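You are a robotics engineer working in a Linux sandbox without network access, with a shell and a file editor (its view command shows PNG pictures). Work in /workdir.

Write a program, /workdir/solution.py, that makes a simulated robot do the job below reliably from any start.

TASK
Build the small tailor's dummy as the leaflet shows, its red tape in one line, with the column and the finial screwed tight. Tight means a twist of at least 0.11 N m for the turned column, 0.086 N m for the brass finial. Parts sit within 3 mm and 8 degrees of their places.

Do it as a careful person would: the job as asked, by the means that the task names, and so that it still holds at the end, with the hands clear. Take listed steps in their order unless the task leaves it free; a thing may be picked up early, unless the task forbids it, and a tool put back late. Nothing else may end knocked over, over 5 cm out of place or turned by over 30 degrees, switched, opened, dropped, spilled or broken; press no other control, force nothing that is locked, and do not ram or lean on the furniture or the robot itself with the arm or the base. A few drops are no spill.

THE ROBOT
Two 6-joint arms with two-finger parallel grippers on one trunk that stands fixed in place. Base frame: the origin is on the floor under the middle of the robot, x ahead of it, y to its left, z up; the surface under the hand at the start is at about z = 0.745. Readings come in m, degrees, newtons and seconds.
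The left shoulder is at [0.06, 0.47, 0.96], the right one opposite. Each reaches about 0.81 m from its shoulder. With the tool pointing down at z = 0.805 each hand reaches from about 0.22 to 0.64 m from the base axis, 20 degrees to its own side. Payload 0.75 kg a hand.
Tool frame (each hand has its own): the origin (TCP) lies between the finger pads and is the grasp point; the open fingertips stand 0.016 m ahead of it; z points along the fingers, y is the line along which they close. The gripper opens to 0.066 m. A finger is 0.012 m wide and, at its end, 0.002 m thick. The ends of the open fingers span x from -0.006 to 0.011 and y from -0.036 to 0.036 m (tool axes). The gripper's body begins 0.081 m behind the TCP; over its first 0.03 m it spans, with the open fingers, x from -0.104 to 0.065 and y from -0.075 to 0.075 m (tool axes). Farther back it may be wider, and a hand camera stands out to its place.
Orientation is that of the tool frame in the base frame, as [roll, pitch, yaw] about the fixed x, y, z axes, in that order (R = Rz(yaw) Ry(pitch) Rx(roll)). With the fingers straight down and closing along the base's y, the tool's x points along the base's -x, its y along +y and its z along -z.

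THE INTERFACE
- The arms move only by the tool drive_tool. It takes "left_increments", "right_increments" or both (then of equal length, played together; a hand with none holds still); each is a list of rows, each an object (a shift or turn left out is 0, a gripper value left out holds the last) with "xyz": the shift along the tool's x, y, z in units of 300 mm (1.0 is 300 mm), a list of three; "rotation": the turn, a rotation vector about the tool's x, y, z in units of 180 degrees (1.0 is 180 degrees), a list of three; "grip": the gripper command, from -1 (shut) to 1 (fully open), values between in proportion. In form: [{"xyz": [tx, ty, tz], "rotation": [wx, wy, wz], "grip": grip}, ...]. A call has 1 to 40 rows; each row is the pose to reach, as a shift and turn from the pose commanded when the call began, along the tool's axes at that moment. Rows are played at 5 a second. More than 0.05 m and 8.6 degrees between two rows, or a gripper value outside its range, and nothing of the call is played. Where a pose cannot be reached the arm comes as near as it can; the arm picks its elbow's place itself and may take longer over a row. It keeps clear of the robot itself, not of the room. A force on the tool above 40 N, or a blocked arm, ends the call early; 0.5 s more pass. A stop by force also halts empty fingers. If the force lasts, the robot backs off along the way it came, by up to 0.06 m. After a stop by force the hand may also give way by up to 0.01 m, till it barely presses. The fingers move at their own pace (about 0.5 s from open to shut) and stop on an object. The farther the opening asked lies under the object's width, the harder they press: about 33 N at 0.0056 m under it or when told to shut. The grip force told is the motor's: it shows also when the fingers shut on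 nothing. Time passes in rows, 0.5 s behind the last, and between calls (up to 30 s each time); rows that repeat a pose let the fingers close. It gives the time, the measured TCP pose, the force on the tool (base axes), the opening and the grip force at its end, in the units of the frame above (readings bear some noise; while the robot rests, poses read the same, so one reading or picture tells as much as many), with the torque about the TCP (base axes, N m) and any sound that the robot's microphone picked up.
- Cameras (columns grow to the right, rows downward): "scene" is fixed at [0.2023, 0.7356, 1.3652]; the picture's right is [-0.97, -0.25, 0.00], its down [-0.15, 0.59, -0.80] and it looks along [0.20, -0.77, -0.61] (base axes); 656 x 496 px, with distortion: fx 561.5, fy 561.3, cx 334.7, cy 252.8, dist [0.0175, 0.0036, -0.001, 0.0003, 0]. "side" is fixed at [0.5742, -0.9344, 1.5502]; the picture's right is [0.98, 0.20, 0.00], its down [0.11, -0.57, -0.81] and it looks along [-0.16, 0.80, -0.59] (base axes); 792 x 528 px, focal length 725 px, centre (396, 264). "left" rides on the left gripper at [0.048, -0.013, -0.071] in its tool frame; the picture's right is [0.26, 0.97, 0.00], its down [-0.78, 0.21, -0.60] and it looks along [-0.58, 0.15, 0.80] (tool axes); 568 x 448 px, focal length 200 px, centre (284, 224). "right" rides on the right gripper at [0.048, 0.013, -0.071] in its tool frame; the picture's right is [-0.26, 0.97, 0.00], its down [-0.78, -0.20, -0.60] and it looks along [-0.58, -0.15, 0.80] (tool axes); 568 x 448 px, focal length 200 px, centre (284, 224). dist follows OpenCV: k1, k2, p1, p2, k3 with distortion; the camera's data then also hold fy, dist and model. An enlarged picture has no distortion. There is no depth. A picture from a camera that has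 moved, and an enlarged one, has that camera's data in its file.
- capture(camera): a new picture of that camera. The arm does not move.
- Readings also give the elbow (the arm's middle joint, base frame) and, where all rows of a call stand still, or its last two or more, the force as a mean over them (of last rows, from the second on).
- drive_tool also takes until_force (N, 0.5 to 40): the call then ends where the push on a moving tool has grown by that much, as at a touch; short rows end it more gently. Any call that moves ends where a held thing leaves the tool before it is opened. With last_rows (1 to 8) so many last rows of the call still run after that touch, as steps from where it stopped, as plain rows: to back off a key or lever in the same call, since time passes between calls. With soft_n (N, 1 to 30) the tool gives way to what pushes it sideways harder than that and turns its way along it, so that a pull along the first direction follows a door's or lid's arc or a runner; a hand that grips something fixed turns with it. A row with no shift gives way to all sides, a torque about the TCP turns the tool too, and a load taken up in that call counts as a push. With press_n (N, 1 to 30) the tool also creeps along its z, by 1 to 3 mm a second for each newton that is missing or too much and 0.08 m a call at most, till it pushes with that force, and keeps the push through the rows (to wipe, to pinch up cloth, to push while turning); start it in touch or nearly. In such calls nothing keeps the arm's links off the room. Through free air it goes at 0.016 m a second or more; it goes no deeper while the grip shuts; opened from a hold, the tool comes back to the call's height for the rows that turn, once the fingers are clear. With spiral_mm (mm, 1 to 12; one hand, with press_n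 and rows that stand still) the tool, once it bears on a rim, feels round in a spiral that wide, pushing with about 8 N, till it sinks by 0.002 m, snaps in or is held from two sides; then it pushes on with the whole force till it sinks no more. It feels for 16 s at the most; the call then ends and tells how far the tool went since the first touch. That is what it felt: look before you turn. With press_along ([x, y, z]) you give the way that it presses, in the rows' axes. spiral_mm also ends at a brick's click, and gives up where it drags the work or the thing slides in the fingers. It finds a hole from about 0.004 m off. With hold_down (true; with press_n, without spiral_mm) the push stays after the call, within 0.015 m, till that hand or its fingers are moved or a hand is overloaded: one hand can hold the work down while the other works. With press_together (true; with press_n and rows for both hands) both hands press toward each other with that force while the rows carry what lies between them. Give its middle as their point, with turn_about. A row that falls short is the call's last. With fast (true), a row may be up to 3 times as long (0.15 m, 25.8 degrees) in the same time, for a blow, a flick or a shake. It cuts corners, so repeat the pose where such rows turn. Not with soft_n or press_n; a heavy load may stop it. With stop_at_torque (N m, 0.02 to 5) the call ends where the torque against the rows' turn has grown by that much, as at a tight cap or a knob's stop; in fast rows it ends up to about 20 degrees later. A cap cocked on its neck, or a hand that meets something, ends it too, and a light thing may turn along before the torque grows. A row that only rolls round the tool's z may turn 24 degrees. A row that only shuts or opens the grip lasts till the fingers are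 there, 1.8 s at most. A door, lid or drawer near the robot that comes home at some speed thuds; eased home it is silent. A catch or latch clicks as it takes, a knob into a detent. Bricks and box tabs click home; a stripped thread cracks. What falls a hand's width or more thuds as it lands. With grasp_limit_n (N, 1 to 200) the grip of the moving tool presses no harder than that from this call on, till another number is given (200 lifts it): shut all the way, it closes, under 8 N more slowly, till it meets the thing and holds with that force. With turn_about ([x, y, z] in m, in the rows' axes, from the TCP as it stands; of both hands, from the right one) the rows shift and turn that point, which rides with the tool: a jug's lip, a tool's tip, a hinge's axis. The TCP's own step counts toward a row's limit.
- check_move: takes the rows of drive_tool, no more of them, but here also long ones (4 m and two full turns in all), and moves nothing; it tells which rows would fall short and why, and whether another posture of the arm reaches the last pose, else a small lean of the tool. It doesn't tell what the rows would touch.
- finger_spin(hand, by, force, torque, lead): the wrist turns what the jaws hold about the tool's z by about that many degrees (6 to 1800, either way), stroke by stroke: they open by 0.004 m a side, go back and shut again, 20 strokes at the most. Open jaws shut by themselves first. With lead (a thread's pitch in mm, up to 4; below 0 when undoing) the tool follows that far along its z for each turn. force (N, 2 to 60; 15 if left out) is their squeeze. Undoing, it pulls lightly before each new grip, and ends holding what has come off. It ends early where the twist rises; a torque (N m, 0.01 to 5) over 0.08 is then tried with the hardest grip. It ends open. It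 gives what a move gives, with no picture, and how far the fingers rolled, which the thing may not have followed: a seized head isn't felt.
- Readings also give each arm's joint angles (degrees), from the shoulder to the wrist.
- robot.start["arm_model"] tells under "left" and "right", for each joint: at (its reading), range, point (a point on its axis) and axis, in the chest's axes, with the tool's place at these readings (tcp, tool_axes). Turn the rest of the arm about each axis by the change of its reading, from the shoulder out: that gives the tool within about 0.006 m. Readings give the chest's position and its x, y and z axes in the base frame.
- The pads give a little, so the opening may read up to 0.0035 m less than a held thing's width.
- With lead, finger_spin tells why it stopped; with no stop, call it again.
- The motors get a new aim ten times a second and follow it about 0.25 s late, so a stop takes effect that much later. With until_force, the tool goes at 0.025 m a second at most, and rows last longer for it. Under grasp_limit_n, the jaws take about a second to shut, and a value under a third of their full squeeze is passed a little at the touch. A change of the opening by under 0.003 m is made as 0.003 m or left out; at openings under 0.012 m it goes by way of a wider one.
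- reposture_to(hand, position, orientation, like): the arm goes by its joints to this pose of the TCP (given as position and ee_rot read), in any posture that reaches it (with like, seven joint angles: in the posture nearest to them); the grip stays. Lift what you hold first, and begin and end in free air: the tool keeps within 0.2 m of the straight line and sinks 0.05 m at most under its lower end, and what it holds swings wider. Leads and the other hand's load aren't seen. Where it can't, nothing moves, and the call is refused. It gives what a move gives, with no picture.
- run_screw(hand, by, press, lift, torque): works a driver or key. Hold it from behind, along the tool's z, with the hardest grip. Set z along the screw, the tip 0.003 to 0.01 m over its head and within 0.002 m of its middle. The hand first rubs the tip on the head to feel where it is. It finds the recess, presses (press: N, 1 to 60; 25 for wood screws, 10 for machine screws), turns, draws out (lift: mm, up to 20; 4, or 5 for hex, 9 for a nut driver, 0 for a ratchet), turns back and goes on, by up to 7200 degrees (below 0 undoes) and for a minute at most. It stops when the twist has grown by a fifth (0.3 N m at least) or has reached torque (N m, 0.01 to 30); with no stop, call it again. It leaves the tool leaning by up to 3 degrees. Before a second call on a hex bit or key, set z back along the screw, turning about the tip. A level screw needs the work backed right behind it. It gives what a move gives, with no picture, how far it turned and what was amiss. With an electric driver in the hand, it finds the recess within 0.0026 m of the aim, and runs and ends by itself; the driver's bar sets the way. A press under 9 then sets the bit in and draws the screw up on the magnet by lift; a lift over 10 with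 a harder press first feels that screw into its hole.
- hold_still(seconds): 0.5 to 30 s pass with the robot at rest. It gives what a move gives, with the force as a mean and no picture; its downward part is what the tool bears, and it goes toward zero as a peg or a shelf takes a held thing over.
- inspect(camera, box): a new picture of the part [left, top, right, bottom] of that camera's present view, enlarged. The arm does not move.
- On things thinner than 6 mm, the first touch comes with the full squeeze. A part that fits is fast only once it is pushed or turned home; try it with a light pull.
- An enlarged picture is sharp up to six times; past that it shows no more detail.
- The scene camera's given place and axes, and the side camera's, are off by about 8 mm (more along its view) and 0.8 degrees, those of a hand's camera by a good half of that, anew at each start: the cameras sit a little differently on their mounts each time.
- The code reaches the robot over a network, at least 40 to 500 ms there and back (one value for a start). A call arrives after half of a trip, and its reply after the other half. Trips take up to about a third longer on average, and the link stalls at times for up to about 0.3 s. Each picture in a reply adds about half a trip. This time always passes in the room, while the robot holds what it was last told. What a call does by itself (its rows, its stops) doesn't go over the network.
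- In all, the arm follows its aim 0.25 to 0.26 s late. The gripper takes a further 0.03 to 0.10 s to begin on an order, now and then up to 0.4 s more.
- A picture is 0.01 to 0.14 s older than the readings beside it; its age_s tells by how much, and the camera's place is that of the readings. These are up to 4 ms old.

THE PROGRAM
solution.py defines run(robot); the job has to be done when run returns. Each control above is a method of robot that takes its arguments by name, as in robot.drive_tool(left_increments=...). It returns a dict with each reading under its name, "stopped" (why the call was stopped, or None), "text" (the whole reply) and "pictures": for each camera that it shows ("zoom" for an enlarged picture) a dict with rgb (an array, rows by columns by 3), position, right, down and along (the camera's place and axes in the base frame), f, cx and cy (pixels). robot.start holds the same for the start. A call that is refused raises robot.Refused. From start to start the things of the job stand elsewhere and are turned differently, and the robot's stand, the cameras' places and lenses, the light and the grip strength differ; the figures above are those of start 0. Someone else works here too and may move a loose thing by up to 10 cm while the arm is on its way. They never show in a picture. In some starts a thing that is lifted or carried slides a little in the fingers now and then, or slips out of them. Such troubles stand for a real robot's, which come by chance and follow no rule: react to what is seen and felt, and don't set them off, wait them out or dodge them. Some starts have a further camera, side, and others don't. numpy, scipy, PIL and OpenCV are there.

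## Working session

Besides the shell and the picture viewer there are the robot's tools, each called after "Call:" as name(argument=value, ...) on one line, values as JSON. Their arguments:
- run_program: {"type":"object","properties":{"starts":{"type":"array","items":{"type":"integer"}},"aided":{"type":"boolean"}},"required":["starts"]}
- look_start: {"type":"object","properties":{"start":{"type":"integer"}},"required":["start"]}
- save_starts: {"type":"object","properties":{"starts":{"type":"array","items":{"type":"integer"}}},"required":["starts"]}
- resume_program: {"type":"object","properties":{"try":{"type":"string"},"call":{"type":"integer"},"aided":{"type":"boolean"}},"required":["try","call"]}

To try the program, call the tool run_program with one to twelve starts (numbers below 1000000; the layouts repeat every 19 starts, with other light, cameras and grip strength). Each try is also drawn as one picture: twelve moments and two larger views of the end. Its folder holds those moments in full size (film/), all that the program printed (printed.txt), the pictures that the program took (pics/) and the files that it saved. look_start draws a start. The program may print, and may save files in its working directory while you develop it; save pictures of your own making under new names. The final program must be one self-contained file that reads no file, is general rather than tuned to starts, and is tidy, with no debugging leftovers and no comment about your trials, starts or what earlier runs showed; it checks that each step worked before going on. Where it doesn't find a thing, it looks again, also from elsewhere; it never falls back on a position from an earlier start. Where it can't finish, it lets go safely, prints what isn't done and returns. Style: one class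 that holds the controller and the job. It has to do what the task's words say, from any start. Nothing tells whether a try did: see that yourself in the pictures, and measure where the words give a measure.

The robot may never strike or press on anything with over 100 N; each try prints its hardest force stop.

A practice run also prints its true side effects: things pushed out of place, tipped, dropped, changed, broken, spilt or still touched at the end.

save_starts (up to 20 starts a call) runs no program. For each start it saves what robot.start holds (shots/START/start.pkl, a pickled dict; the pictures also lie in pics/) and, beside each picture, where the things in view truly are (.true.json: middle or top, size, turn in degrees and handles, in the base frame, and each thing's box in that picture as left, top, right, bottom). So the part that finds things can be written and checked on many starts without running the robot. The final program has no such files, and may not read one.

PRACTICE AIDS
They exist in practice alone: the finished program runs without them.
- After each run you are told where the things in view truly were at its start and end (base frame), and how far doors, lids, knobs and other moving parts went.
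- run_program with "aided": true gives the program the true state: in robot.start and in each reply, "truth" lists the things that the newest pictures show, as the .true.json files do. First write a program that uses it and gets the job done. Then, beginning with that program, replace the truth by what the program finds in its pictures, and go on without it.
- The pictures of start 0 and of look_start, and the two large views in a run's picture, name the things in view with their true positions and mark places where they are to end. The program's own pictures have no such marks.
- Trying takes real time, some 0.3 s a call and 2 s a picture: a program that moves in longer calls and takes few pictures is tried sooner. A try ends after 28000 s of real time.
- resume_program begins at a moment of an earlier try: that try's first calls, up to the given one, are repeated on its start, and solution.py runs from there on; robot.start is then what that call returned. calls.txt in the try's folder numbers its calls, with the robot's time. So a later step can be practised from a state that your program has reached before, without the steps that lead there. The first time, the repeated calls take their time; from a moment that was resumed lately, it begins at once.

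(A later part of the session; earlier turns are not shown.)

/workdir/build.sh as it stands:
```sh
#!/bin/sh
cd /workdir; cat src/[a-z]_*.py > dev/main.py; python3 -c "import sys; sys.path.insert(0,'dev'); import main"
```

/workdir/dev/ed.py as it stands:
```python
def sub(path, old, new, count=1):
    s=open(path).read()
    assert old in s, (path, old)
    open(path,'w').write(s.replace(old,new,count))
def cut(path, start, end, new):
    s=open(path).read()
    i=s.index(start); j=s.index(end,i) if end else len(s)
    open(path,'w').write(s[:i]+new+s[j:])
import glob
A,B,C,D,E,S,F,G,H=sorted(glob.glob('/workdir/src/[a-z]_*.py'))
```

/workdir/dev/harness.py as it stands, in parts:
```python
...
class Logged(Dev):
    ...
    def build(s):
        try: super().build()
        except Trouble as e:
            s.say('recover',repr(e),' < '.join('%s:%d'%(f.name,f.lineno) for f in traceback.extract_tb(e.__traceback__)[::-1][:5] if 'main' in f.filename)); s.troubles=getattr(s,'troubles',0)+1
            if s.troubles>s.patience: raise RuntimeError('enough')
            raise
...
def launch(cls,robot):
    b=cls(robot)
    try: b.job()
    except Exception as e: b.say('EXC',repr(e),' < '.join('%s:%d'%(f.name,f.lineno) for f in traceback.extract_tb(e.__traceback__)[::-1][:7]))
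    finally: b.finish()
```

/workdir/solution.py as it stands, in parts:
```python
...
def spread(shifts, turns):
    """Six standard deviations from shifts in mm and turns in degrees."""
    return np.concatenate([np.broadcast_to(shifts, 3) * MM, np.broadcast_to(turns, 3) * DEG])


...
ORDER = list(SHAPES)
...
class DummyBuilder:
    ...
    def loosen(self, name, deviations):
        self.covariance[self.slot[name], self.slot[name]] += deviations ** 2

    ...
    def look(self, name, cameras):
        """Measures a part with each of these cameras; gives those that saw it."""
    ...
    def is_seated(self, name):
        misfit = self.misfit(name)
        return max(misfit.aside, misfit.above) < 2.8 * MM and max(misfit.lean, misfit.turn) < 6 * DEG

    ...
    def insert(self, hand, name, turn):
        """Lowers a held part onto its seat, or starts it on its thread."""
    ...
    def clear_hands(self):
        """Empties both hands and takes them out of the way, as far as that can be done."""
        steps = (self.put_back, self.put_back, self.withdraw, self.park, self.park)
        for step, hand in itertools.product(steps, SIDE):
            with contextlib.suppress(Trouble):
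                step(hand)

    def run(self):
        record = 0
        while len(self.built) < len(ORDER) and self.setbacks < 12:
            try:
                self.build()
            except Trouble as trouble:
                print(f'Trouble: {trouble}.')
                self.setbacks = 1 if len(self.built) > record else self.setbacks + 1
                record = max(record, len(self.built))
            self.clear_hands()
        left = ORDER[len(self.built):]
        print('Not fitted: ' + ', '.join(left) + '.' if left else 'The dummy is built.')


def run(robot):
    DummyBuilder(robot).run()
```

View /workdir/v/pics.png

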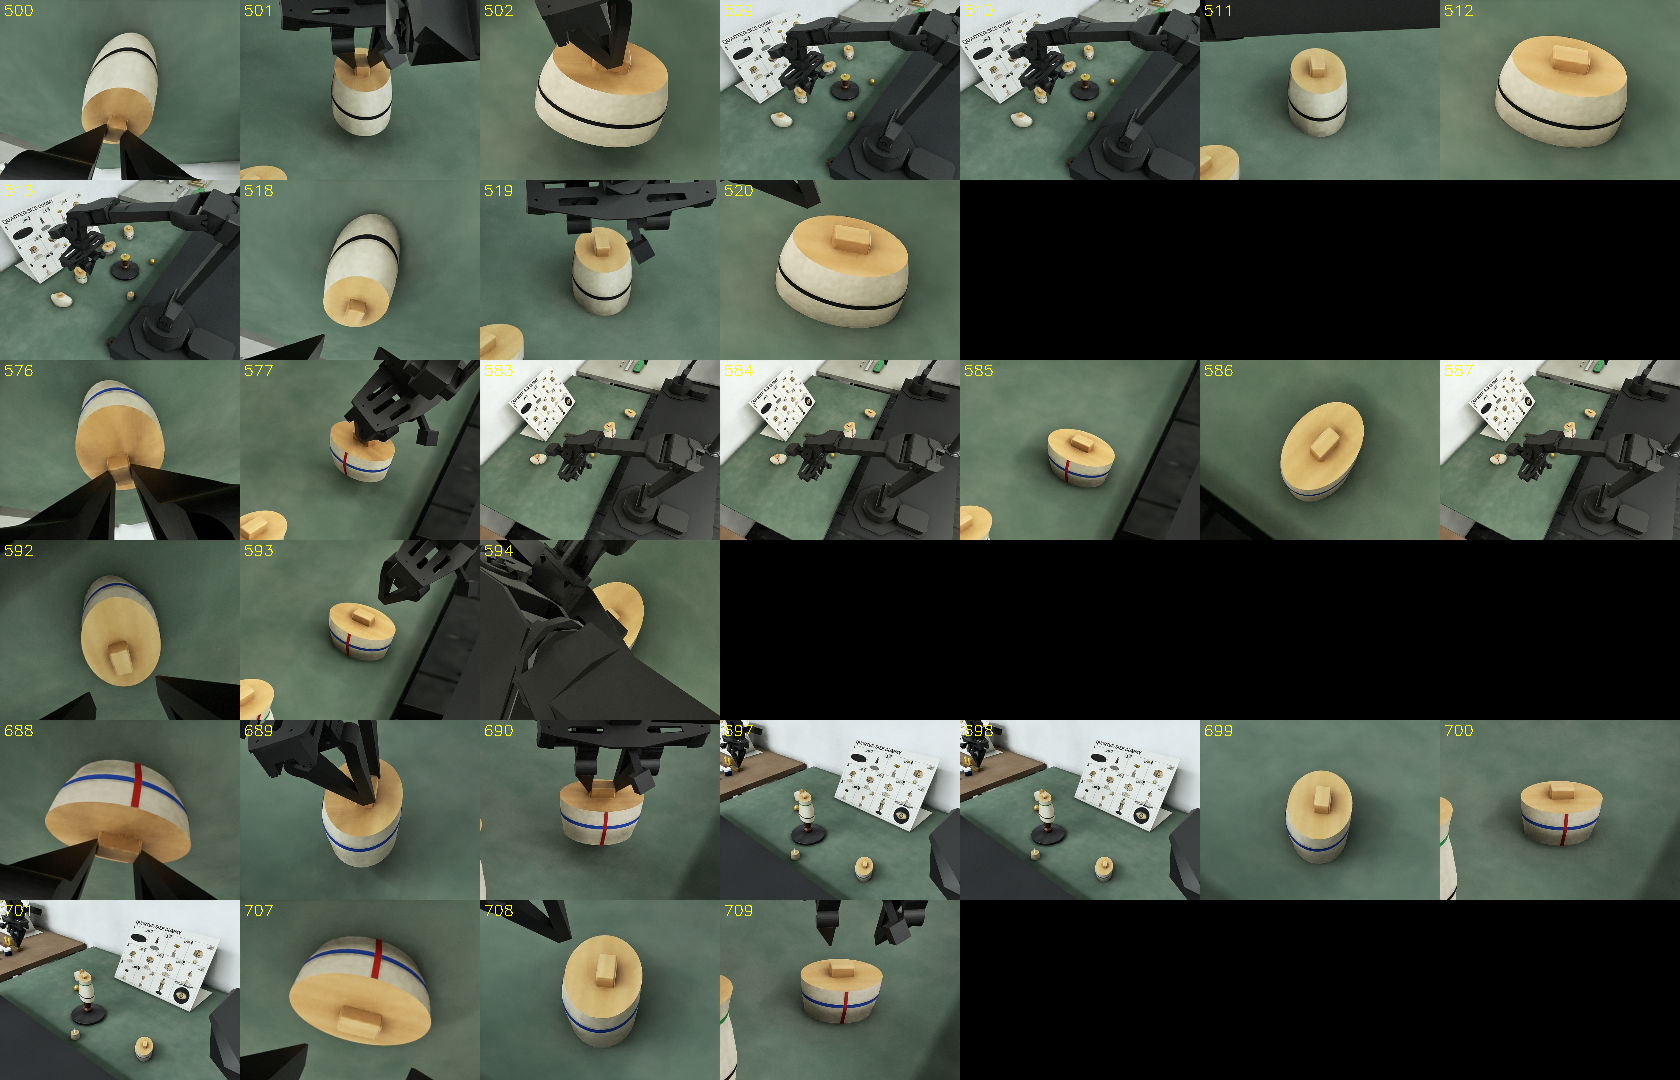

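```bash
cd /workdir/dev; python3 - <<'E'
from ed import *
cut(H,"    def run(self):","def run(robot):",'''    def look_over(self):
        """Measures the finished body once more; gives the parts that are seen to sit wrong."""
        wrong = []
        for name in ORDER[ORDER.index('hip'):]:
            self.loosen(name, spread(0.5, 1))
            if self.look(name, self.fixed_cameras) and not self.is_seated(name):
                wrong.append(name)
        return wrong

    def run(self):
        record = 0
        while len(self.built) < len(ORDER) and self.setbacks < 12:
            try:
                self.build()
            except Trouble as trouble:
                print(f'Trouble with {len(self.built)} parts fitted: {trouble}.')
                self.setbacks = 1 if len(self.built) > record else self.setbacks + 1
                record = max(record, len(self.built))
            self.clear_hands()
        left = ORDER[len(self.built):] or self.look_over()
        print('Not fitted right: ' + ', '.join(left) + '.' if left else 'The dummy is built.')


''')
E
cd ..; ./build.sh; cat > dev/sol_full.py <<'E'
import sys; sys.path.insert(0,'/workdir/dev')
from harness import *
def run(robot):
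    if MASK(int(abs(robot.start['left_position'][0])*1e4+.5)):
        robot.start['pictures'].pop('side',None); print('side masked')
    launch(Logged,robot)
MASK=lambda k: k%2
E
cp dev/sol_full.py solution.py
```

```text
(no output)
```

Call:
run_program(starts=[8,12,14,16,23,25,28,29,32,41,43,45], aided=true)

```text
start 8: the program ran to its end; ended at 2043 s after 1298 calls; force stops 0; side effects: none; picture: runs/035_start8/film.png
truly, at the start (base frame, m): dummy foot middle [0.263, 0.228, 0.76], turned -91.0 degrees; brass collar middle [0.258, 0.376, 0.75], turned -76.0 degrees; hip block middle [0.435, -0.03, 0.772], turned -85.0 degrees; waist block middle [0.535, 0.39, 0.77], turned -83.0 degrees; chest block middle [0.24, 0.059, 0.768], turned 19.0 degrees; shoulder block middle [0.414, 0.454, 0.771], turned -20.0 degrees; neck block middle [0.455, 0.253, 0.764], turned 88.0 degrees; neck disc middle [0.217, 0.481, 0.75], turned 134.0 degrees; turned column middle [0.524, 0.152, 0.761], turned -125.0 degrees; brass finial middle [0.441, 0.377, 0.759], turned -29.0 degrees; leaflet middle [0.704, 0.132, 0.878], turned -84.0 degrees
truly, at the end (base frame, m): dummy foot middle [0.261, 0.229, 0.76], turned -92.0 degrees; brass collar middle [0.261, 0.229, 0.827], turned -54.0 degrees; hip block middle [0.261, 0.229, 0.86], turned -107.0 degrees; waist block middle [0.261, 0.229, 0.902], turned -107.0 degrees; chest block middle [0.257, 0.231, 0.941], turned -107.0 degrees; shoulder block middle [0.258, 0.231, 0.981], turned -107.0 degrees; neck block middle [0.26, 0.23, 1.016], turned -108.0 degrees; neck disc middle [0.26, 0.23, 1.024], turned 121.0 degrees; turned column middle [0.261, 0.229, 0.808], turned -104.0 degrees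; brass finial middle [0.26, 0.23, 1.044], turned -134.0 degrees; new rubber middle [0.344, -0.74, 0.765], turned -90.0 degrees; wooden rest middle [0.344, -0.74, 0.753], turned -90.0 degrees; clamp bar middle [0.44, -0.74, 0.751], turned -87.0 degrees
[112 t124] survey neck(-0.3,0.2,-0,0.5,0)* leaflet (-3,-2,-0) cpu 26
[524 t740] forget chest(0.9,0.9,0.5,0.4,0) confirm
[524 t740] recover Trouble('the chest is not where it was') confirm:1647 < take_hold:1668 < pick:1677 < add:1980
Trouble with 5 parts fitted: the chest is not where it was.
[629 t938] forget chest(1.1,0.6,0.5,0.3,0.1) confirm
[629 t938] recover Trouble('the chest is not where it was') confirm:1647 < take_hold:1668 < pick:1677 < add:1980
Trouble with 5 parts fitted: the chest is not where it was.
The dummy is built.
[1298 t2036] end cpu 377 hip -107 wai -107 che -107 sho -107 nec -108

start 12: the program ran to its end; ended at 1253 s after 1187 calls; force stops 0; side effects: none; picture: runs/035_start12/film.png
truly, at the start (base frame, m): dummy foot middle [0.319, 0.247, 0.76], turned -106.0 degrees; brass collar middle [0.495, 0.303, 0.75], turned 95.0 degrees; hip block middle [0.456, -0.157, 0.772], turned -112.0 degrees; waist block middle [0.378, 0.522, 0.77], turned -73.0 degrees; chest block middle [0.331, -0.056, 0.768], turned 51.0 degrees; shoulder block middle [0.522, 0.443, 0.771], turned 24.0 degrees; neck block middle [0.353, 0.046, 0.764], turned -107.0 degrees; neck disc middle [0.473, 0.165, 0.75], turned -118.0 degrees; turned column middle [0.473, 0.071, 0.761], turned 117.0 degrees; brass finial middle [0.585, 0.213, 0.759], turned 63.0 degrees
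truly, at the end (base frame, m): dummy foot middle [0.318, 0.248, 0.76], turned -106.0 degrees; brass collar middle [0.318, 0.247, 0.827], turned 73.0 degrees; hip block middle [0.318, 0.248, 0.86], turned -110.0 degrees; waist block middle [0.318, 0.248, 0.902], turned -110.0 degrees; chest block middle [0.314, 0.25, 0.941], turned -110.0 degrees; shoulder block middle [0.315, 0.25, 0.981], turned -110.0 degrees; neck block middle [0.317, 0.249, 1.016], turned -112.0 degrees; neck disc middle [0.317, 0.25, 1.024], turned -149.0 degrees; turned column middle [0.318, 0.248, 0.808], turned -117.0 degrees; brass finial middle [0.317, 0.249, 1.044], turned 13.0 degrees; new rubber middle [0.394, -0.74, 0.765], turned -90.0 degrees; wooden rest middle [0.394, -0.74, 0.753], turned -90.0 degrees; clamp bar middle [0.49, -0.74, 0.751], turned -87.0 degrees
[91 t68] survey leaflet (-3,-3,2) cpu 18
[585 t600] recover Trouble('the left arm was stopped: stopped in row 4 (left hand): the held thing left the tool; the commanded pose is now the measured one') move_joints:1151 < travel:1266 < go:1269 < insert:1835 < add:1981
Trouble with 5 parts fitted: the left arm was stopped: stopped in row 4 (left hand): the held thing left the tool; the commanded pose is now the measured one.
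[585 t600] forget chest(3.9,-3.7,96.9,0.4,0.7) put_back
The dummy is built.
[1187 t1251] end cpu 105 hip -110 wai -110 che -110 sho -110 nec -112

start 14: the program ran to its end; ended at 3859 s after 4504 calls; force stops 2, the hardest at 42 N; side effects: none; picture: runs/035_start14/film.png
truly, at the start (base frame, m): dummy foot middle [0.476, -0.073, 0.76], turned 65.0 degrees; brass collar middle [0.548, 0.392, 0.75], turned -133.0 degrees; hip block middle [0.452, -0.307, 0.772], turned -92.0 degrees; waist block middle [0.546, 0.264, 0.77], turned 2.0 degrees; chest block middle [0.29, -0.243, 0.768], turned -4.0 degrees; shoulder block middle [0.377, 0.235, 0.771], turned -52.0 degrees; neck block middle [0.589, 0.115, 0.764], turned -51.0 degrees; neck disc middle [0.393, 0.07, 0.75], turned 158.0 degrees; turned column middle [0.285, 0.03, 0.761], turned -90.0 degrees; brass finial middle [0.517, 0.185, 0.759], turned 33.0 degrees; leaflet middle [0.753, 0.161, 0.878], turned -95.0 degrees
truly, at the end (base frame, m): dummy foot middle [0.338, 0.119, 0.76], turned 64.0 degrees; brass collar middle [0.338, 0.119, 0.827], turned 92.0 degrees; hip block middle [0.338, 0.118, 0.86], turned -112.0 degrees; waist block middle [0.338, 0.119, 0.902], turned -111.0 degrees; chest block middle [0.335, 0.12, 0.941], turned -111.0 degrees; shoulder block middle [0.335, 0.12, 0.981], turned -110.0 degrees; neck block middle [0.534, 0.167, 0.764], turned 116.0 degrees; neck disc middle [0.534, 0.167, 0.772], turned -62.0 degrees; turned column middle [0.338, 0.119, 0.808], turned -71.0 degrees; brass finial middle [0.514, 0.187, 0.759], turned 25.0 degrees
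5] recover Trouble('the right arm was stopped: out of reach') move_joints:1151 < move:1163 < put:1690 < relay:1705
Trouble with 0 parts fitted: the right arm was stopped: out of reach.
[200 t230] forget disc(63.2,-59.9,-0.3,0,0) confirm
[200 t230] recover Trouble('the disc is not where it was') confirm:1647 < take_hold:1666 < pick:1677 < relay:1704
Trouble with 0 parts fitted: the disc is not where it was.
[261 t308] forget foot(-68.8,58.4,-0.1,0,0) confirm
[261 t308] recover Trouble('the foot is not where it was') confirm:1647 < slide_foot:1769 < place_foot:1754 < build:1999
Trouble with 0 parts fitted: the foot is not where it was.
[972 t1164] forget disc(-0.2,5,-6.9,0,-0.5) insert
[972 t1164] recover Trouble('the disc is not where it was') insert:1841 < add:1981 < build:2004
Trouble with 8 parts fitted: the disc is not where it was.
[990 t1194] forget finial(1.8,5.8,-9.5,0,-1.3) withdraw
[1023 t1225] forget disc(-4.6,0.3,-22.2,0,0) confirm
[1023 t1225] recover Trouble('the disc is not where it was') confirm:1647 < take_hold:1668 < pick:1677 < add:1980
Trouble with 8 parts fitted: the disc is not where it was.
[1073 t1271] forget neck(-6.7,3.5,-55.8,159.1,-0.5) insert
[1073 t1271] recover Trouble('the neck is not where it was') insert:1841 < add:1981 < build:2004
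Trouble with 7 parts fitted: the neck is not where it was.
[1191 t1367] FALSE FIND left neck(-194.5,-28.1,250.9,130.9,6.4)
[1199 t1367] forget neck(-194.1,-28.3,251.1,130.9,6.4) verify
[1199 t1367] recover Trouble('the neck did not stay on') verify:1966 < add:1972 < build:2004
Trouble with 7 parts fitted: the neck did not stay on.
[1866 t1864] recover Trouble('the neck is nowhere to be seen') hunt:1407 < add:1970 < build:2004
Trouble with 7 parts fitted: the neck is nowhere to be seen.
[2530 t2361] recover Trouble('the neck is nowhere to be seen') hunt:1407 < add:1970 < build:2004
Trouble with 7 parts fitted: the neck is nowhere to be seen.
[3199 t2858] recover Trouble('the neck is nowhere to be seen') hunt:1407 < add:1970 < build:2004
Trouble with 7 parts fitted: the neck is nowhere to be seen.
[3842 t3345] recover Trouble('the neck is nowhere to be seen') hunt:1407 < add:1970 < build:2004
Trouble with 7 parts fitted: the neck is nowhere to be seen.
[4504 t3852] recover Trouble('the neck is nowhere to be seen') hunt:1407 < add:1970 < build:2004
[4504 t3852] EXC RuntimeError('enough') build:109 < run:2046 < job:67 < launch:116
[4504 t3852] end cpu 647 hip -112 wai -111 che -111 sho -110 nec 116

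start 16: the program ran to its end; ended at 556 s after 536 calls; force stops 10, the hardest at 58 N; side effects: df column is still touched; picture: runs/035_start16/film.png
truly, at the start (base frame, m): dummy foot middle [0.395, 0.34, 0.76], turned -28.0 degrees; brass collar middle [0.375, 0.197, 0.75], turned 13.0 degrees; hip block middle [0.286, 0.02, 0.772], turned 101.0 degrees; waist block middle [0.296, 0.546, 0.77], turned 55.0 degrees; chest block middle [0.376, -0.154, 0.768], turned -95.0 degrees; shoulder block middle [0.619, 0.462, 0.771], turned 13.0 degrees; neck block middle [0.3, 0.119, 0.764], turned -15.0 degrees; neck disc middle [0.519, 0.496, 0.75], turned 88.0 degrees; turned column middle [0.466, 0.19, 0.761], turned 50.0 degrees; brass finial middle [0.372, 0.586, 0.759], turned -141.0 degrees; leaflet middle [0.678, 0.188, 0.878], turned -92.0 degrees
truly, at the end (base frame, m): dummy foot middle [0.233, 0.301, 0.76], turned -139.0 degrees; brass collar middle [0.379, 0.099, 0.75], turned 9.0 degrees; hip block middle [0.286, 0.02, 0.772], turned 101.0 degrees; waist block middle [0.296, 0.546, 0.77], turned 55.0 degrees; chest block middle [0.485, 0.287, 0.768], turned -64.0 degrees; shoulder block middle [0.619, 0.462, 0.771], turned 13.0 degrees; neck block middle [0.3, 0.119, 0.764], turned -15.0 degrees; neck disc middle [0.519, 0.496, 0.75], turned 88.0 degrees; turned column middle [0.233, 0.3, 0.812], turned 113.0 degrees; brass finial middle [0.372, 0.586, 0.759], turned -141.0 degrees; new rubber middle [0.344, -0.74, 0.765], turned -90.0 degrees; wooden rest middle [0.344, -0.74, 0.753], turned -90.0 degrees; clamp bar middle [0.44, -0.74, 0.751], turned -87.0 degrees; leaflet middle [0.678, 0.188, 0.878], turned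 -92.0 degrees
sed its limit at 47 N (the readings are from after the stop); the commanded pose is now the measured one') move_joints:1151 < move:1163 < take_hold:1667 < slide_foot:1762
Trouble with 0 parts fitted: the left arm was stopped: stopped in row 3 (left hand): the force on the tool passed its limit at 47 N (the readings are from after the stop); the commanded pose is now the measured one.
[454 t479] recover Trouble('the left arm was stopped: stopped in row 12 (left hand): the force on the tool passed its limit at 43 N (the readings are from after the stop); the commanded pose is now the measured one') move_joints:1151 < travel:1266 < go:1269 < take_hold:1665
Trouble with 0 parts fitted: the left arm was stopped: stopped in row 12 (left hand): the force on the tool passed its limit at 43 N (the readings are from after the stop); the commanded pose is now the measured one.
[472 t495] recover Trouble('the left arm was stopped: stopped in row 3 (left hand): the force on the tool passed its limit at 54 N (the readings are from after the stop); the commanded pose is now the measured one') move_joints:1151 < move:1163 < take_hold:1667 < slide_foot:1762
Trouble with 0 parts fitted: the left arm was stopped: stopped in row 3 (left hand): the force on the tool passed its limit at 54 N (the readings are from after the stop); the commanded pose is now the measured one.
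[493 t513] recover Trouble('the left arm was stopped: stopped in row 6 (left hand): the force on the tool passed its limit at 48 N (the readings are from after the stop); the commanded pose is now the measured one') move_joints:1151 < move:1163 < settle:1177 < take_hold:1669
Trouble with 0 parts fitted: the left arm was stopped: stopped in row 6 (left hand): the force on the tool passed its limit at 48 N (the readings are from after the stop); the commanded pose is now the measured one.
[521 t540] recover Trouble('the fingers did not close on the foot as they should') take_hold:1672 < slide_foot:1762 < place_foot:1754
Trouble with 0 parts fitted: the fingers did not close on the foot as they should.
[536 t556] recover Trouble('the left arm was stopped: stopped in row 12 (left hand): the force on the tool passed its limit at 40 N (the readings are from after the stop); the commanded pose is now the measured one') move_joints:1151 < travel:1266 < go:1269 < take_hold:1665
[536 t556] EXC RuntimeError('enough') build:109 < run:2046 < job:67 < launch:116
[536 t556] end cpu 80 hip 101 wai 55 che -64 sho 13 nec -15

start 23: the program ran to its end; ended at 1543 s after 1446 calls; force stops 0; side effects: none; picture: runs/035_start23/film.png
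truly, at the start (base frame, m): dummy foot middle [0.56, 0.078, 0.76], turned -143.0 degrees; brass collar middle [0.314, 0.168, 0.75], turned 79.0 degrees; hip block middle [0.575, -0.285, 0.772], turned -174.0 degrees; waist block middle [0.446, 0.512, 0.77], turned -21.0 degrees; chest block middle [0.411, -0.221, 0.768], turned -109.0 degrees; shoulder block middle [0.62, 0.362, 0.771], turned 104.0 degrees; neck block middle [0.294, -0.032, 0.764], turned 93.0 degrees; neck disc middle [0.485, 0.317, 0.75], turned -144.0 degrees; turned column middle [0.527, -0.097, 0.761], turned -112.0 degrees; brass finial middle [0.436, 0.066, 0.759], turned 92.0 degrees
truly, at the end (base frame, m): dummy foot middle [0.403, 0.176, 0.76], turned -134.0 degrees; brass collar middle [0.404, 0.176, 0.827], turned 74.0 degrees; hip block middle [0.405, 0.176, 0.86], turned -117.0 degrees; waist block middle [0.405, 0.176, 0.902], turned -117.0 degrees; chest block middle [0.402, 0.178, 0.941], turned -117.0 degrees; shoulder block middle [0.403, 0.177, 0.981], turned -117.0 degrees; neck block middle [0.405, 0.176, 1.016], turned -119.0 degrees; neck disc middle [0.405, 0.177, 1.024], turned 162.0 degrees; turned column middle [0.403, 0.176, 0.808], turned 116.0 degrees; brass finial middle [0.405, 0.176, 1.044], turned 48.0 degrees; new rubber middle [0.444, -0.84, 0.765], turned -90.0 degrees; wooden rest middle [0.444, -0.84, 0.753], turned -90.0 degrees
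[106 t70] survey neck(1,0.5,-0,-7.3,0)* leaflet (-4,4,-0) cpu 21
[281 t252] recover Trouble('the right arm was stopped: out of reach') move_joints:1151 < move:1163 < settle:1177 < take_hold:1669
Trouble with 1 parts fitted: the right arm was stopped: out of reach.
[288 t264] forget chest(-64.3,48,0.5,11.9,0.1) keep_track
[332 t322] forget finial(-1.4,3.1,0.5,0,0) keep_track
[739 t760] recover Trouble('the left arm was stopped: stopped in row 6 (left hand): the held thing left the tool; the commanded pose is now the measured one') move_joints:1151 < move:1163 < pick:1679 < add:1980
Trouble with 4 parts fitted: the left arm was stopped: stopped in row 6 (left hand): the held thing left the tool; the commanded pose is now the measured one.
[739 t760] forget waist(-4.8,3.8,28.4,0.9,0.4) put_back
The dummy is built.
[1446 t1540] end cpu 113 hip -117 wai -117 che -117 sho -117 nec -119

start 25: the program ran to its end; ended at 1744 s after 1174 calls; force stops 0; side effects: none; picture: runs/035_start25/film.png
truly, at the start (base frame, m): dummy foot middle [0.44, 0.057, 0.76], turned -117.0 degrees; brass collar middle [0.473, 0.329, 0.75], turned 122.0 degrees; hip block middle [0.498, -0.106, 0.772], turned 72.0 degrees; waist block middle [0.375, 0.399, 0.77], turned -130.0 degrees; chest block middle [0.387, -0.164, 0.768], turned 95.0 degrees; shoulder block middle [0.482, 0.221, 0.771], turned 153.0 degrees; neck block middle [0.324, -0.31, 0.764], turned 88.0 degrees; neck disc middle [0.312, 0.264, 0.75], turned -50.0 degrees; turned column middle [0.298, -0.09, 0.761], turned -110.0 degrees; brass finial middle [0.274, 0.169, 0.759], turned -54.0 degrees; leaflet middle [0.692, 0.07, 0.878], turned -82.0 degrees
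truly, at the end (base frame, m): dummy foot middle [0.36, 0.15, 0.76], turned -117.0 degrees; brass collar middle [0.361, 0.15, 0.827], turned 69.0 degrees; hip block middle [0.362, 0.15, 0.86], turned -119.0 degrees; waist block middle [0.362, 0.149, 0.902], turned -119.0 degrees; chest block middle [0.359, 0.151, 0.941], turned -119.0 degrees; shoulder block middle [0.36, 0.151, 0.981], turned -119.0 degrees; neck block middle [0.362, 0.15, 1.016], turned -121.0 degrees; neck disc middle [0.362, 0.149, 1.024], turned -163.0 degrees; turned column middle [0.36, 0.15, 0.808], turned -47.0 degrees; brass finial middle [0.362, 0.15, 1.044], turned -145.0 degrees; new rubber middle [0.344, -0.84, 0.765], turned -90.0 degrees; wooden rest middle [0.344, -0.84, 0.753], turned -90.0 degrees; clamp bar middle [0.44, -0.84, 0.751], turned -87.0 degrees
side masked
[125 t115] survey foot(6.6,4.5,-0.1,0,0) column(8.3,3.7,-0.5,0.4,0.3) collar(5.6,5.1,0,0,0) hip(8.1,4.9,0.5,0.1,0) waist(4.8,4.1,-0,0.2,0) chest(7.6,3.8,0.5,0.6,0) shoulder(6.4,4.3,0.5,0.1,0) neck?* disc(5.6,3.6,-0.3,0,0) finial(6.6,3,0.5,0,0) leaflet (4,13,0) cpu 20
[182 t205] recover Trouble('the right arm was stopped: stopped in row 13 (right hand): the held thing left the tool; the commanded pose is now the measured one') move_joints:1151 < travel:1266 < go:1269 < put:1688
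Trouble with 1 parts fitted: the right arm was stopped: stopped in row 13 (right hand): the held thing left the tool; the commanded pose is now the measured one.
[182 t205] forget column(-33.5,33.2,37.2,-57.5,-6.7) put_back
[247 t309] forget neck(9.1,3.5,-0,31.5,0) keep_track
The dummy is built.
[1174 t1739] end cpu 77 hip -119 wai -119 che -119 sho -119 nec -121

start 28: the program ran to its end; ended at 1397 s after 1174 calls; force stops 0; side effects: none; picture: runs/035_start28/film.png
truly, at the start (base frame, m): dummy foot middle [0.386, 0.219, 0.76], turned -81.0 degrees; brass collar middle [0.292, 0.401, 0.75], turned 96.0 degrees; hip block middle [0.387, -0.113, 0.772], turned 115.0 degrees; waist block middle [0.542, 0.546, 0.77], turned -22.0 degrees; chest block middle [0.491, 0.041, 0.768], turned -120.0 degrees; shoulder block middle [0.398, 0.375, 0.771], turned -37.0 degrees; neck block middle [0.532, 0.153, 0.764], turned 89.0 degrees; neck disc middle [0.491, 0.375, 0.75], turned 43.0 degrees; turned column middle [0.229, 0.208, 0.761], turned -137.0 degrees; brass finial middle [0.491, 0.307, 0.759], turned 83.0 degrees; leaflet middle [0.692, 0.239, 0.878], turned -92.0 degrees
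truly, at the end (base frame, m): dummy foot middle [0.386, 0.22, 0.76], turned -81.0 degrees; brass collar middle [0.386, 0.22, 0.827], turned 75.0 degrees; hip block middle [0.387, 0.22, 0.86], turned -117.0 degrees; waist block middle [0.387, 0.22, 0.902], turned -117.0 degrees; chest block middle [0.383, 0.222, 0.941], turned -117.0 degrees; shoulder block middle [0.384, 0.222, 0.981], turned -117.0 degrees; neck block middle [0.386, 0.221, 1.016], turned -118.0 degrees; neck disc middle [0.386, 0.221, 1.024], turned 47.0 degrees; turned column middle [0.386, 0.22, 0.808], turned -91.0 degrees; brass finial middle [0.386, 0.221, 1.044], turned 4.0 degrees; new rubber middle [0.344, -0.74, 0.765], turned -90.0 degrees; wooden rest middle [0.344, -0.74, 0.753], turned -90.0 degrees; clamp bar middle [0.44, -0.74, 0.751], turned -87.0 degrees
[125 t102] survey neck(-2.5,-3,-0,20.9,0)* leaflet (-1,-2,1) cpu 32
The dummy is built.
[1174 t1391] end cpu 91 hip -117 wai -117 che -117 sho -117 nec -118

start 29: the program ran to its end; ended at 1532 s after 1180 calls; force stops 0; side effects: none; picture: runs/035_start29/film.png
truly, at the start (base frame, m): dummy foot middle [0.511, 0.056, 0.76], turned 11.0 degrees; brass collar middle [0.376, 0.251, 0.75], turned 44.0 degrees; hip block middle [0.341, -0.006, 0.772], turned 137.0 degrees; waist block middle [0.574, 0.346, 0.77], turned -78.0 degrees; chest block middle [0.517, -0.165, 0.768], turned 142.0 degrees; shoulder block middle [0.491, 0.511, 0.771], turned 143.0 degrees; neck block middle [0.476, 0.346, 0.764], turned -160.0 degrees; neck disc middle [0.378, 0.548, 0.75], turned 138.0 degrees; turned column middle [0.301, 0.157, 0.761], turned -91.0 degrees; brass finial middle [0.397, 0.166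, 0.759], turned 46.0 degrees
truly, at the end (base frame, m): dummy foot middle [0.396, 0.178, 0.76], turned 4.0 degrees; brass collar middle [0.396, 0.178, 0.827], turned 48.0 degrees; hip block middle [0.397, 0.178, 0.86], turned -118.0 degrees; waist block middle [0.397, 0.178, 0.902], turned -118.0 degrees; chest block middle [0.394, 0.18, 0.941], turned -118.0 degrees; shoulder block middle [0.395, 0.18, 0.981], turned -118.0 degrees; neck block middle [0.397, 0.179, 1.016], turned -119.0 degrees; neck disc middle [0.396, 0.179, 1.024], turned 99.0 degrees; turned column middle [0.396, 0.178, 0.808], turned -135.0 degrees; brass finial middle [0.397, 0.179, 1.044], turned -15.0 degrees; new rubber middle [0.394, -0.84, 0.765], turned -90.0 degrees; wooden rest middle [0.394, -0.84, 0.753], turned -90.0 degrees; clamp bar middle [0.49, -0.84, 0.751], turned -87.0 degrees
[86 t90] survey leaflet (3,0,0) cpu 19
The dummy is built.
[1180 t1524] end cpu 80 hip -118 wai -118 che -118 sho -118 nec -119

start 32: the program ran to its end; ended at 1322 s after 1079 calls; force stops 0; side effects: none; picture: runs/035_start32/film.png
truly, at the start (base frame, m): dummy foot middle [0.319, 0.199, 0.76], turned 172.0 degrees; brass collar middle [0.548, 0.264, 0.75], turned 91.0 degrees; hip block middle [0.543, -0.154, 0.772], turned 133.0 degrees; waist block middle [0.403, 0.512, 0.77], turned 58.0 degrees; chest block middle [0.36, 0.037, 0.768], turned -175.0 degrees; shoulder block middle [0.305, 0.386, 0.771], turned -40.0 degrees; neck block middle [0.332, -0.101, 0.764], turned 39.0 degrees; neck disc middle [0.493, 0.163, 0.75], turned -159.0 degrees; turned column middle [0.556, -0.025, 0.761], turned 10.0 degrees; brass finial middle [0.517, 0.448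, 0.759], turned -163.0 degrees; leaflet middle [0.703, 0.293, 0.878], turned -89.0 degrees
truly, at the end (base frame, m): dummy foot middle [0.319, 0.199, 0.76], turned 172.0 degrees; brass collar middle [0.319, 0.199, 0.827], turned 80.0 degrees; hip block middle [0.319, 0.199, 0.86], turned -115.0 degrees; waist block middle [0.319, 0.199, 0.902], turned -115.0 degrees; chest block middle [0.315, 0.201, 0.941], turned -115.0 degrees; shoulder block middle [0.316, 0.2, 0.981], turned -115.0 degrees; neck block middle [0.318, 0.199, 1.016], turned -116.0 degrees; neck disc middle [0.318, 0.2, 1.024], turned -157.0 degrees; turned column middle [0.319, 0.199, 0.808], turned 86.0 degrees; brass finial middle [0.318, 0.199, 1.044], turned 81.0 degrees; new rubber middle [0.344, -0.69, 0.765], turned -90.0 degrees; wooden rest middle [0.344, -0.69, 0.753], turned -90.0 degrees; clamp bar middle [0.44, -0.69, 0.751], turned -87.0 degrees; leaflet middle [0.703, 0.293, 0.878], turned -89.0 degrees
[89 t81] survey leaflet (-7,-1,0) cpu 17
The dummy is built.
[1079 t1317] end cpu 74 hip -115 wai -115 che -115 sho -115 nec -116

start 41: the program ran to its end; ended at 1312 s after 1015 calls; force stops 0; side effects: none; picture: runs/035_start41/film.png
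truly, at the start (base frame, m): dummy foot middle [0.306, 0.234, 0.76], turned 102.0 degrees; brass collar middle [0.51, 0.273, 0.75], turned -149.0 degrees; hip block middle [0.556, 0.145, 0.772], turned 2.0 degrees; waist block middle [0.501, 0.402, 0.77], turned 151.0 degrees; chest block middle [0.344, -0.105, 0.768], turned -87.0 degrees; shoulder block middle [0.516, 0.553, 0.771], turned -69.0 degrees; neck block middle [0.541, -0.017, 0.764], turned 177.0 degrees; neck disc middle [0.366, 0.108, 0.75], turned 4.0 degrees; turned column middle [0.473, 0.043, 0.761], turned 18.0 degrees; brass finial middle [0.414, 0.482, 0.759], turned 141.0 degrees; leaflet middle [0.732, 0.202, 0.878], turned -86.0 degrees
truly, at the end (base frame, m): dummy foot middle [0.304, 0.236, 0.76], turned 99.0 degrees; brass collar middle [0.304, 0.236, 0.827], turned -156.0 degrees; hip block middle [0.305, 0.236, 0.86], turned -111.0 degrees; waist block middle [0.305, 0.236, 0.902], turned -111.0 degrees; chest block middle [0.301, 0.238, 0.941], turned -111.0 degrees; shoulder block middle [0.302, 0.238, 0.981], turned -112.0 degrees; neck block middle [0.304, 0.237, 1.016], turned -113.0 degrees; neck disc middle [0.304, 0.238, 1.024], turned 98.0 degrees; turned column middle [0.304, 0.236, 0.808], turned 69.0 degrees; brass finial middle [0.304, 0.237, 1.044], turned 32.0 degrees; new rubber middle [0.394, -0.74, 0.765], turned -90.0 degrees; wooden rest middle [0.394, -0.74, 0.753], turned -90.0 degrees; clamp bar middle [0.49, -0.74, 0.751], turned -87.0 degrees
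side masked
[79 t75] survey foot(1.8,-4.1,-0.1,0,0) column(1.7,-5,0.2,0.6,0.2) collar(3.3,-5.8,0,0,0.2) hip(2.4,-5,0.5,-0.2,0) waist(2.8,-4.3,0,0,0)* chest(1.8,-4.4,0.5,0.2,0)* shoulder(3.2,-5.1,0.5,0.4,0) neck(2.1,-5.7,-0,-0.9,0)* disc(1.8,-4.8,-0.3,0,0) finial(2.9,-5.1,0.5,0,0) leaflet (4,-15,2) cpu 18
The dummy is built.
[1015 t1310] end cpu 69 hip -111 wai -111 che -111 sho -112 nec -113

start 43: the program ran to its end; ended at 1461 s after 1092 calls; force stops 0; side effects: none; picture: runs/035_start43/film.png
truly, at the start (base frame, m): dummy foot middle [0.351, 0.115, 0.76], turned 154.0 degrees; brass collar middle [0.508, 0.094, 0.75], turned -78.0 degrees; hip block middle [0.371, -0.263, 0.772], turned 115.0 degrees; waist block middle [0.447, 0.267, 0.77], turned 178.0 degrees; chest block middle [0.311, -0.079, 0.768], turned -13.0 degrees; shoulder block middle [0.412, 0.411, 0.771], turned -42.0 degrees; neck block middle [0.506, 0.331, 0.764], turned 135.0 degrees; neck disc middle [0.486, 0.536, 0.75], turned -16.0 degrees; turned column middle [0.335, 0.303, 0.761], turned -144.0 degrees; brass finial middle [0.313, 0.389, 0.759], turned -142.0 degrees; leaflet middle [0.712, 0.172, 0.878], turned -91.0 degrees
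truly, at the end (base frame, m): dummy foot middle [0.35, 0.116, 0.76], turned 154.0 degrees; brass collar middle [0.35, 0.116, 0.827], turned -85.0 degrees; hip block middle [0.351, 0.115, 0.86], turned -121.0 degrees; waist block middle [0.351, 0.115, 0.902], turned -121.0 degrees; chest block middle [0.348, 0.117, 0.941], turned -122.0 degrees; shoulder block middle [0.349, 0.117, 0.981], turned -123.0 degrees; neck block middle [0.351, 0.116, 1.016], turned -123.0 degrees; neck disc middle [0.351, 0.116, 1.024], turned -83.0 degrees; turned column middle [0.35, 0.116, 0.808], turned -17.0 degrees; brass finial middle [0.351, 0.116, 1.044], turned 125.0 degrees; new rubber middle [0.344, -0.79, 0.765], turned -90.0 degrees; wooden rest middle [0.344, -0.79, 0.753], turned -90.0 degrees; clamp bar middle [0.44, -0.79, 0.751], turned -87.0 degrees
[97 t100] survey neck(3.7,-2.3,0,-0.5,0)* finial(4.1,-2.1,0.5,0,0) leaflet (-1,-4,-0) cpu 21
The dummy is built.
[1092 t1452] end cpu 81 hip -121 wai -121 che -122 sho -123 nec -123

start 45: the program ran to its end; ended at 1331 s after 1064 calls; force stops 0; side effects: none; picture: runs/035_start45/film.png
truly, at the start (base frame, m): dummy foot middle [0.493, 0.039, 0.76], turned 11.0 degrees; brass collar middle [0.369, 0.24, 0.75], turned 155.0 degrees; hip block middle [0.383, -0.145, 0.772], turned -21.0 degrees; waist block middle [0.338, 0.402, 0.77], turned 16.0 degrees; chest block middle [0.533, -0.106, 0.768], turned 105.0 degrees; shoulder block middle [0.443, 0.331, 0.771], turned 89.0 degrees; neck block middle [0.307, 0.101, 0.764], turned 94.0 degrees; neck disc middle [0.436, 0.524, 0.75], turned 93.0 degrees; turned column middle [0.494, 0.224, 0.761], turned 141.0 degrees; brass finial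 middle [0.197, 0.505, 0.759], turned -102.0 degrees; leaflet middle [0.696, 0.171, 0.878], turned -90.0 degrees
truly, at the end (base frame, m): dummy foot middle [0.385, 0.164, 0.76], turned -12.0 degrees; brass collar middle [0.386, 0.165, 0.827], turned 156.0 degrees; hip block middle [0.386, 0.164, 0.86], turned -122.0 degrees; waist block middle [0.386, 0.165, 0.902], turned -122.0 degrees; chest block middle [0.384, 0.167, 0.941], turned -122.0 degrees; shoulder block middle [0.384, 0.167, 0.981], turned -123.0 degrees; neck block middle [0.386, 0.166, 1.016], turned -124.0 degrees; neck disc middle [0.386, 0.166, 1.024], turned 47.0 degrees; turned column middle [0.385, 0.164, 0.808], turned -74.0 degrees; brass finial middle [0.386, 0.166, 1.044], turned 9.0 degrees; new rubber middle [0.344, -0.74, 0.765], turned -90.0 degrees; wooden rest middle [0.344, -0.74, 0.753], turned -90.0 degrees; clamp bar middle [0.44, -0.74, 0.751], turned -87.0 degrees
side masked
[101 t83] survey foot(3.9,5.3,-0.1,0,0) column(2.6,4.8,-0.1,0.8,-0.1) collar(2,4.5,-0,0,0) hip(5.2,4.6,0.5,0.7,0) chest(5,5.5,0.5,0.5,0) shoulder(1.2,5.4,0.5,0.3,0) neck(3.9,5,0,-2.9,0)* disc(0.1,4.4,-0.3,0,0) leaflet (1,9,1) cpu 21
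The dummy is built.
[1064 t1329] end cpu 71 hip -122 wai -122 che -122 sho -123 nec -124
```

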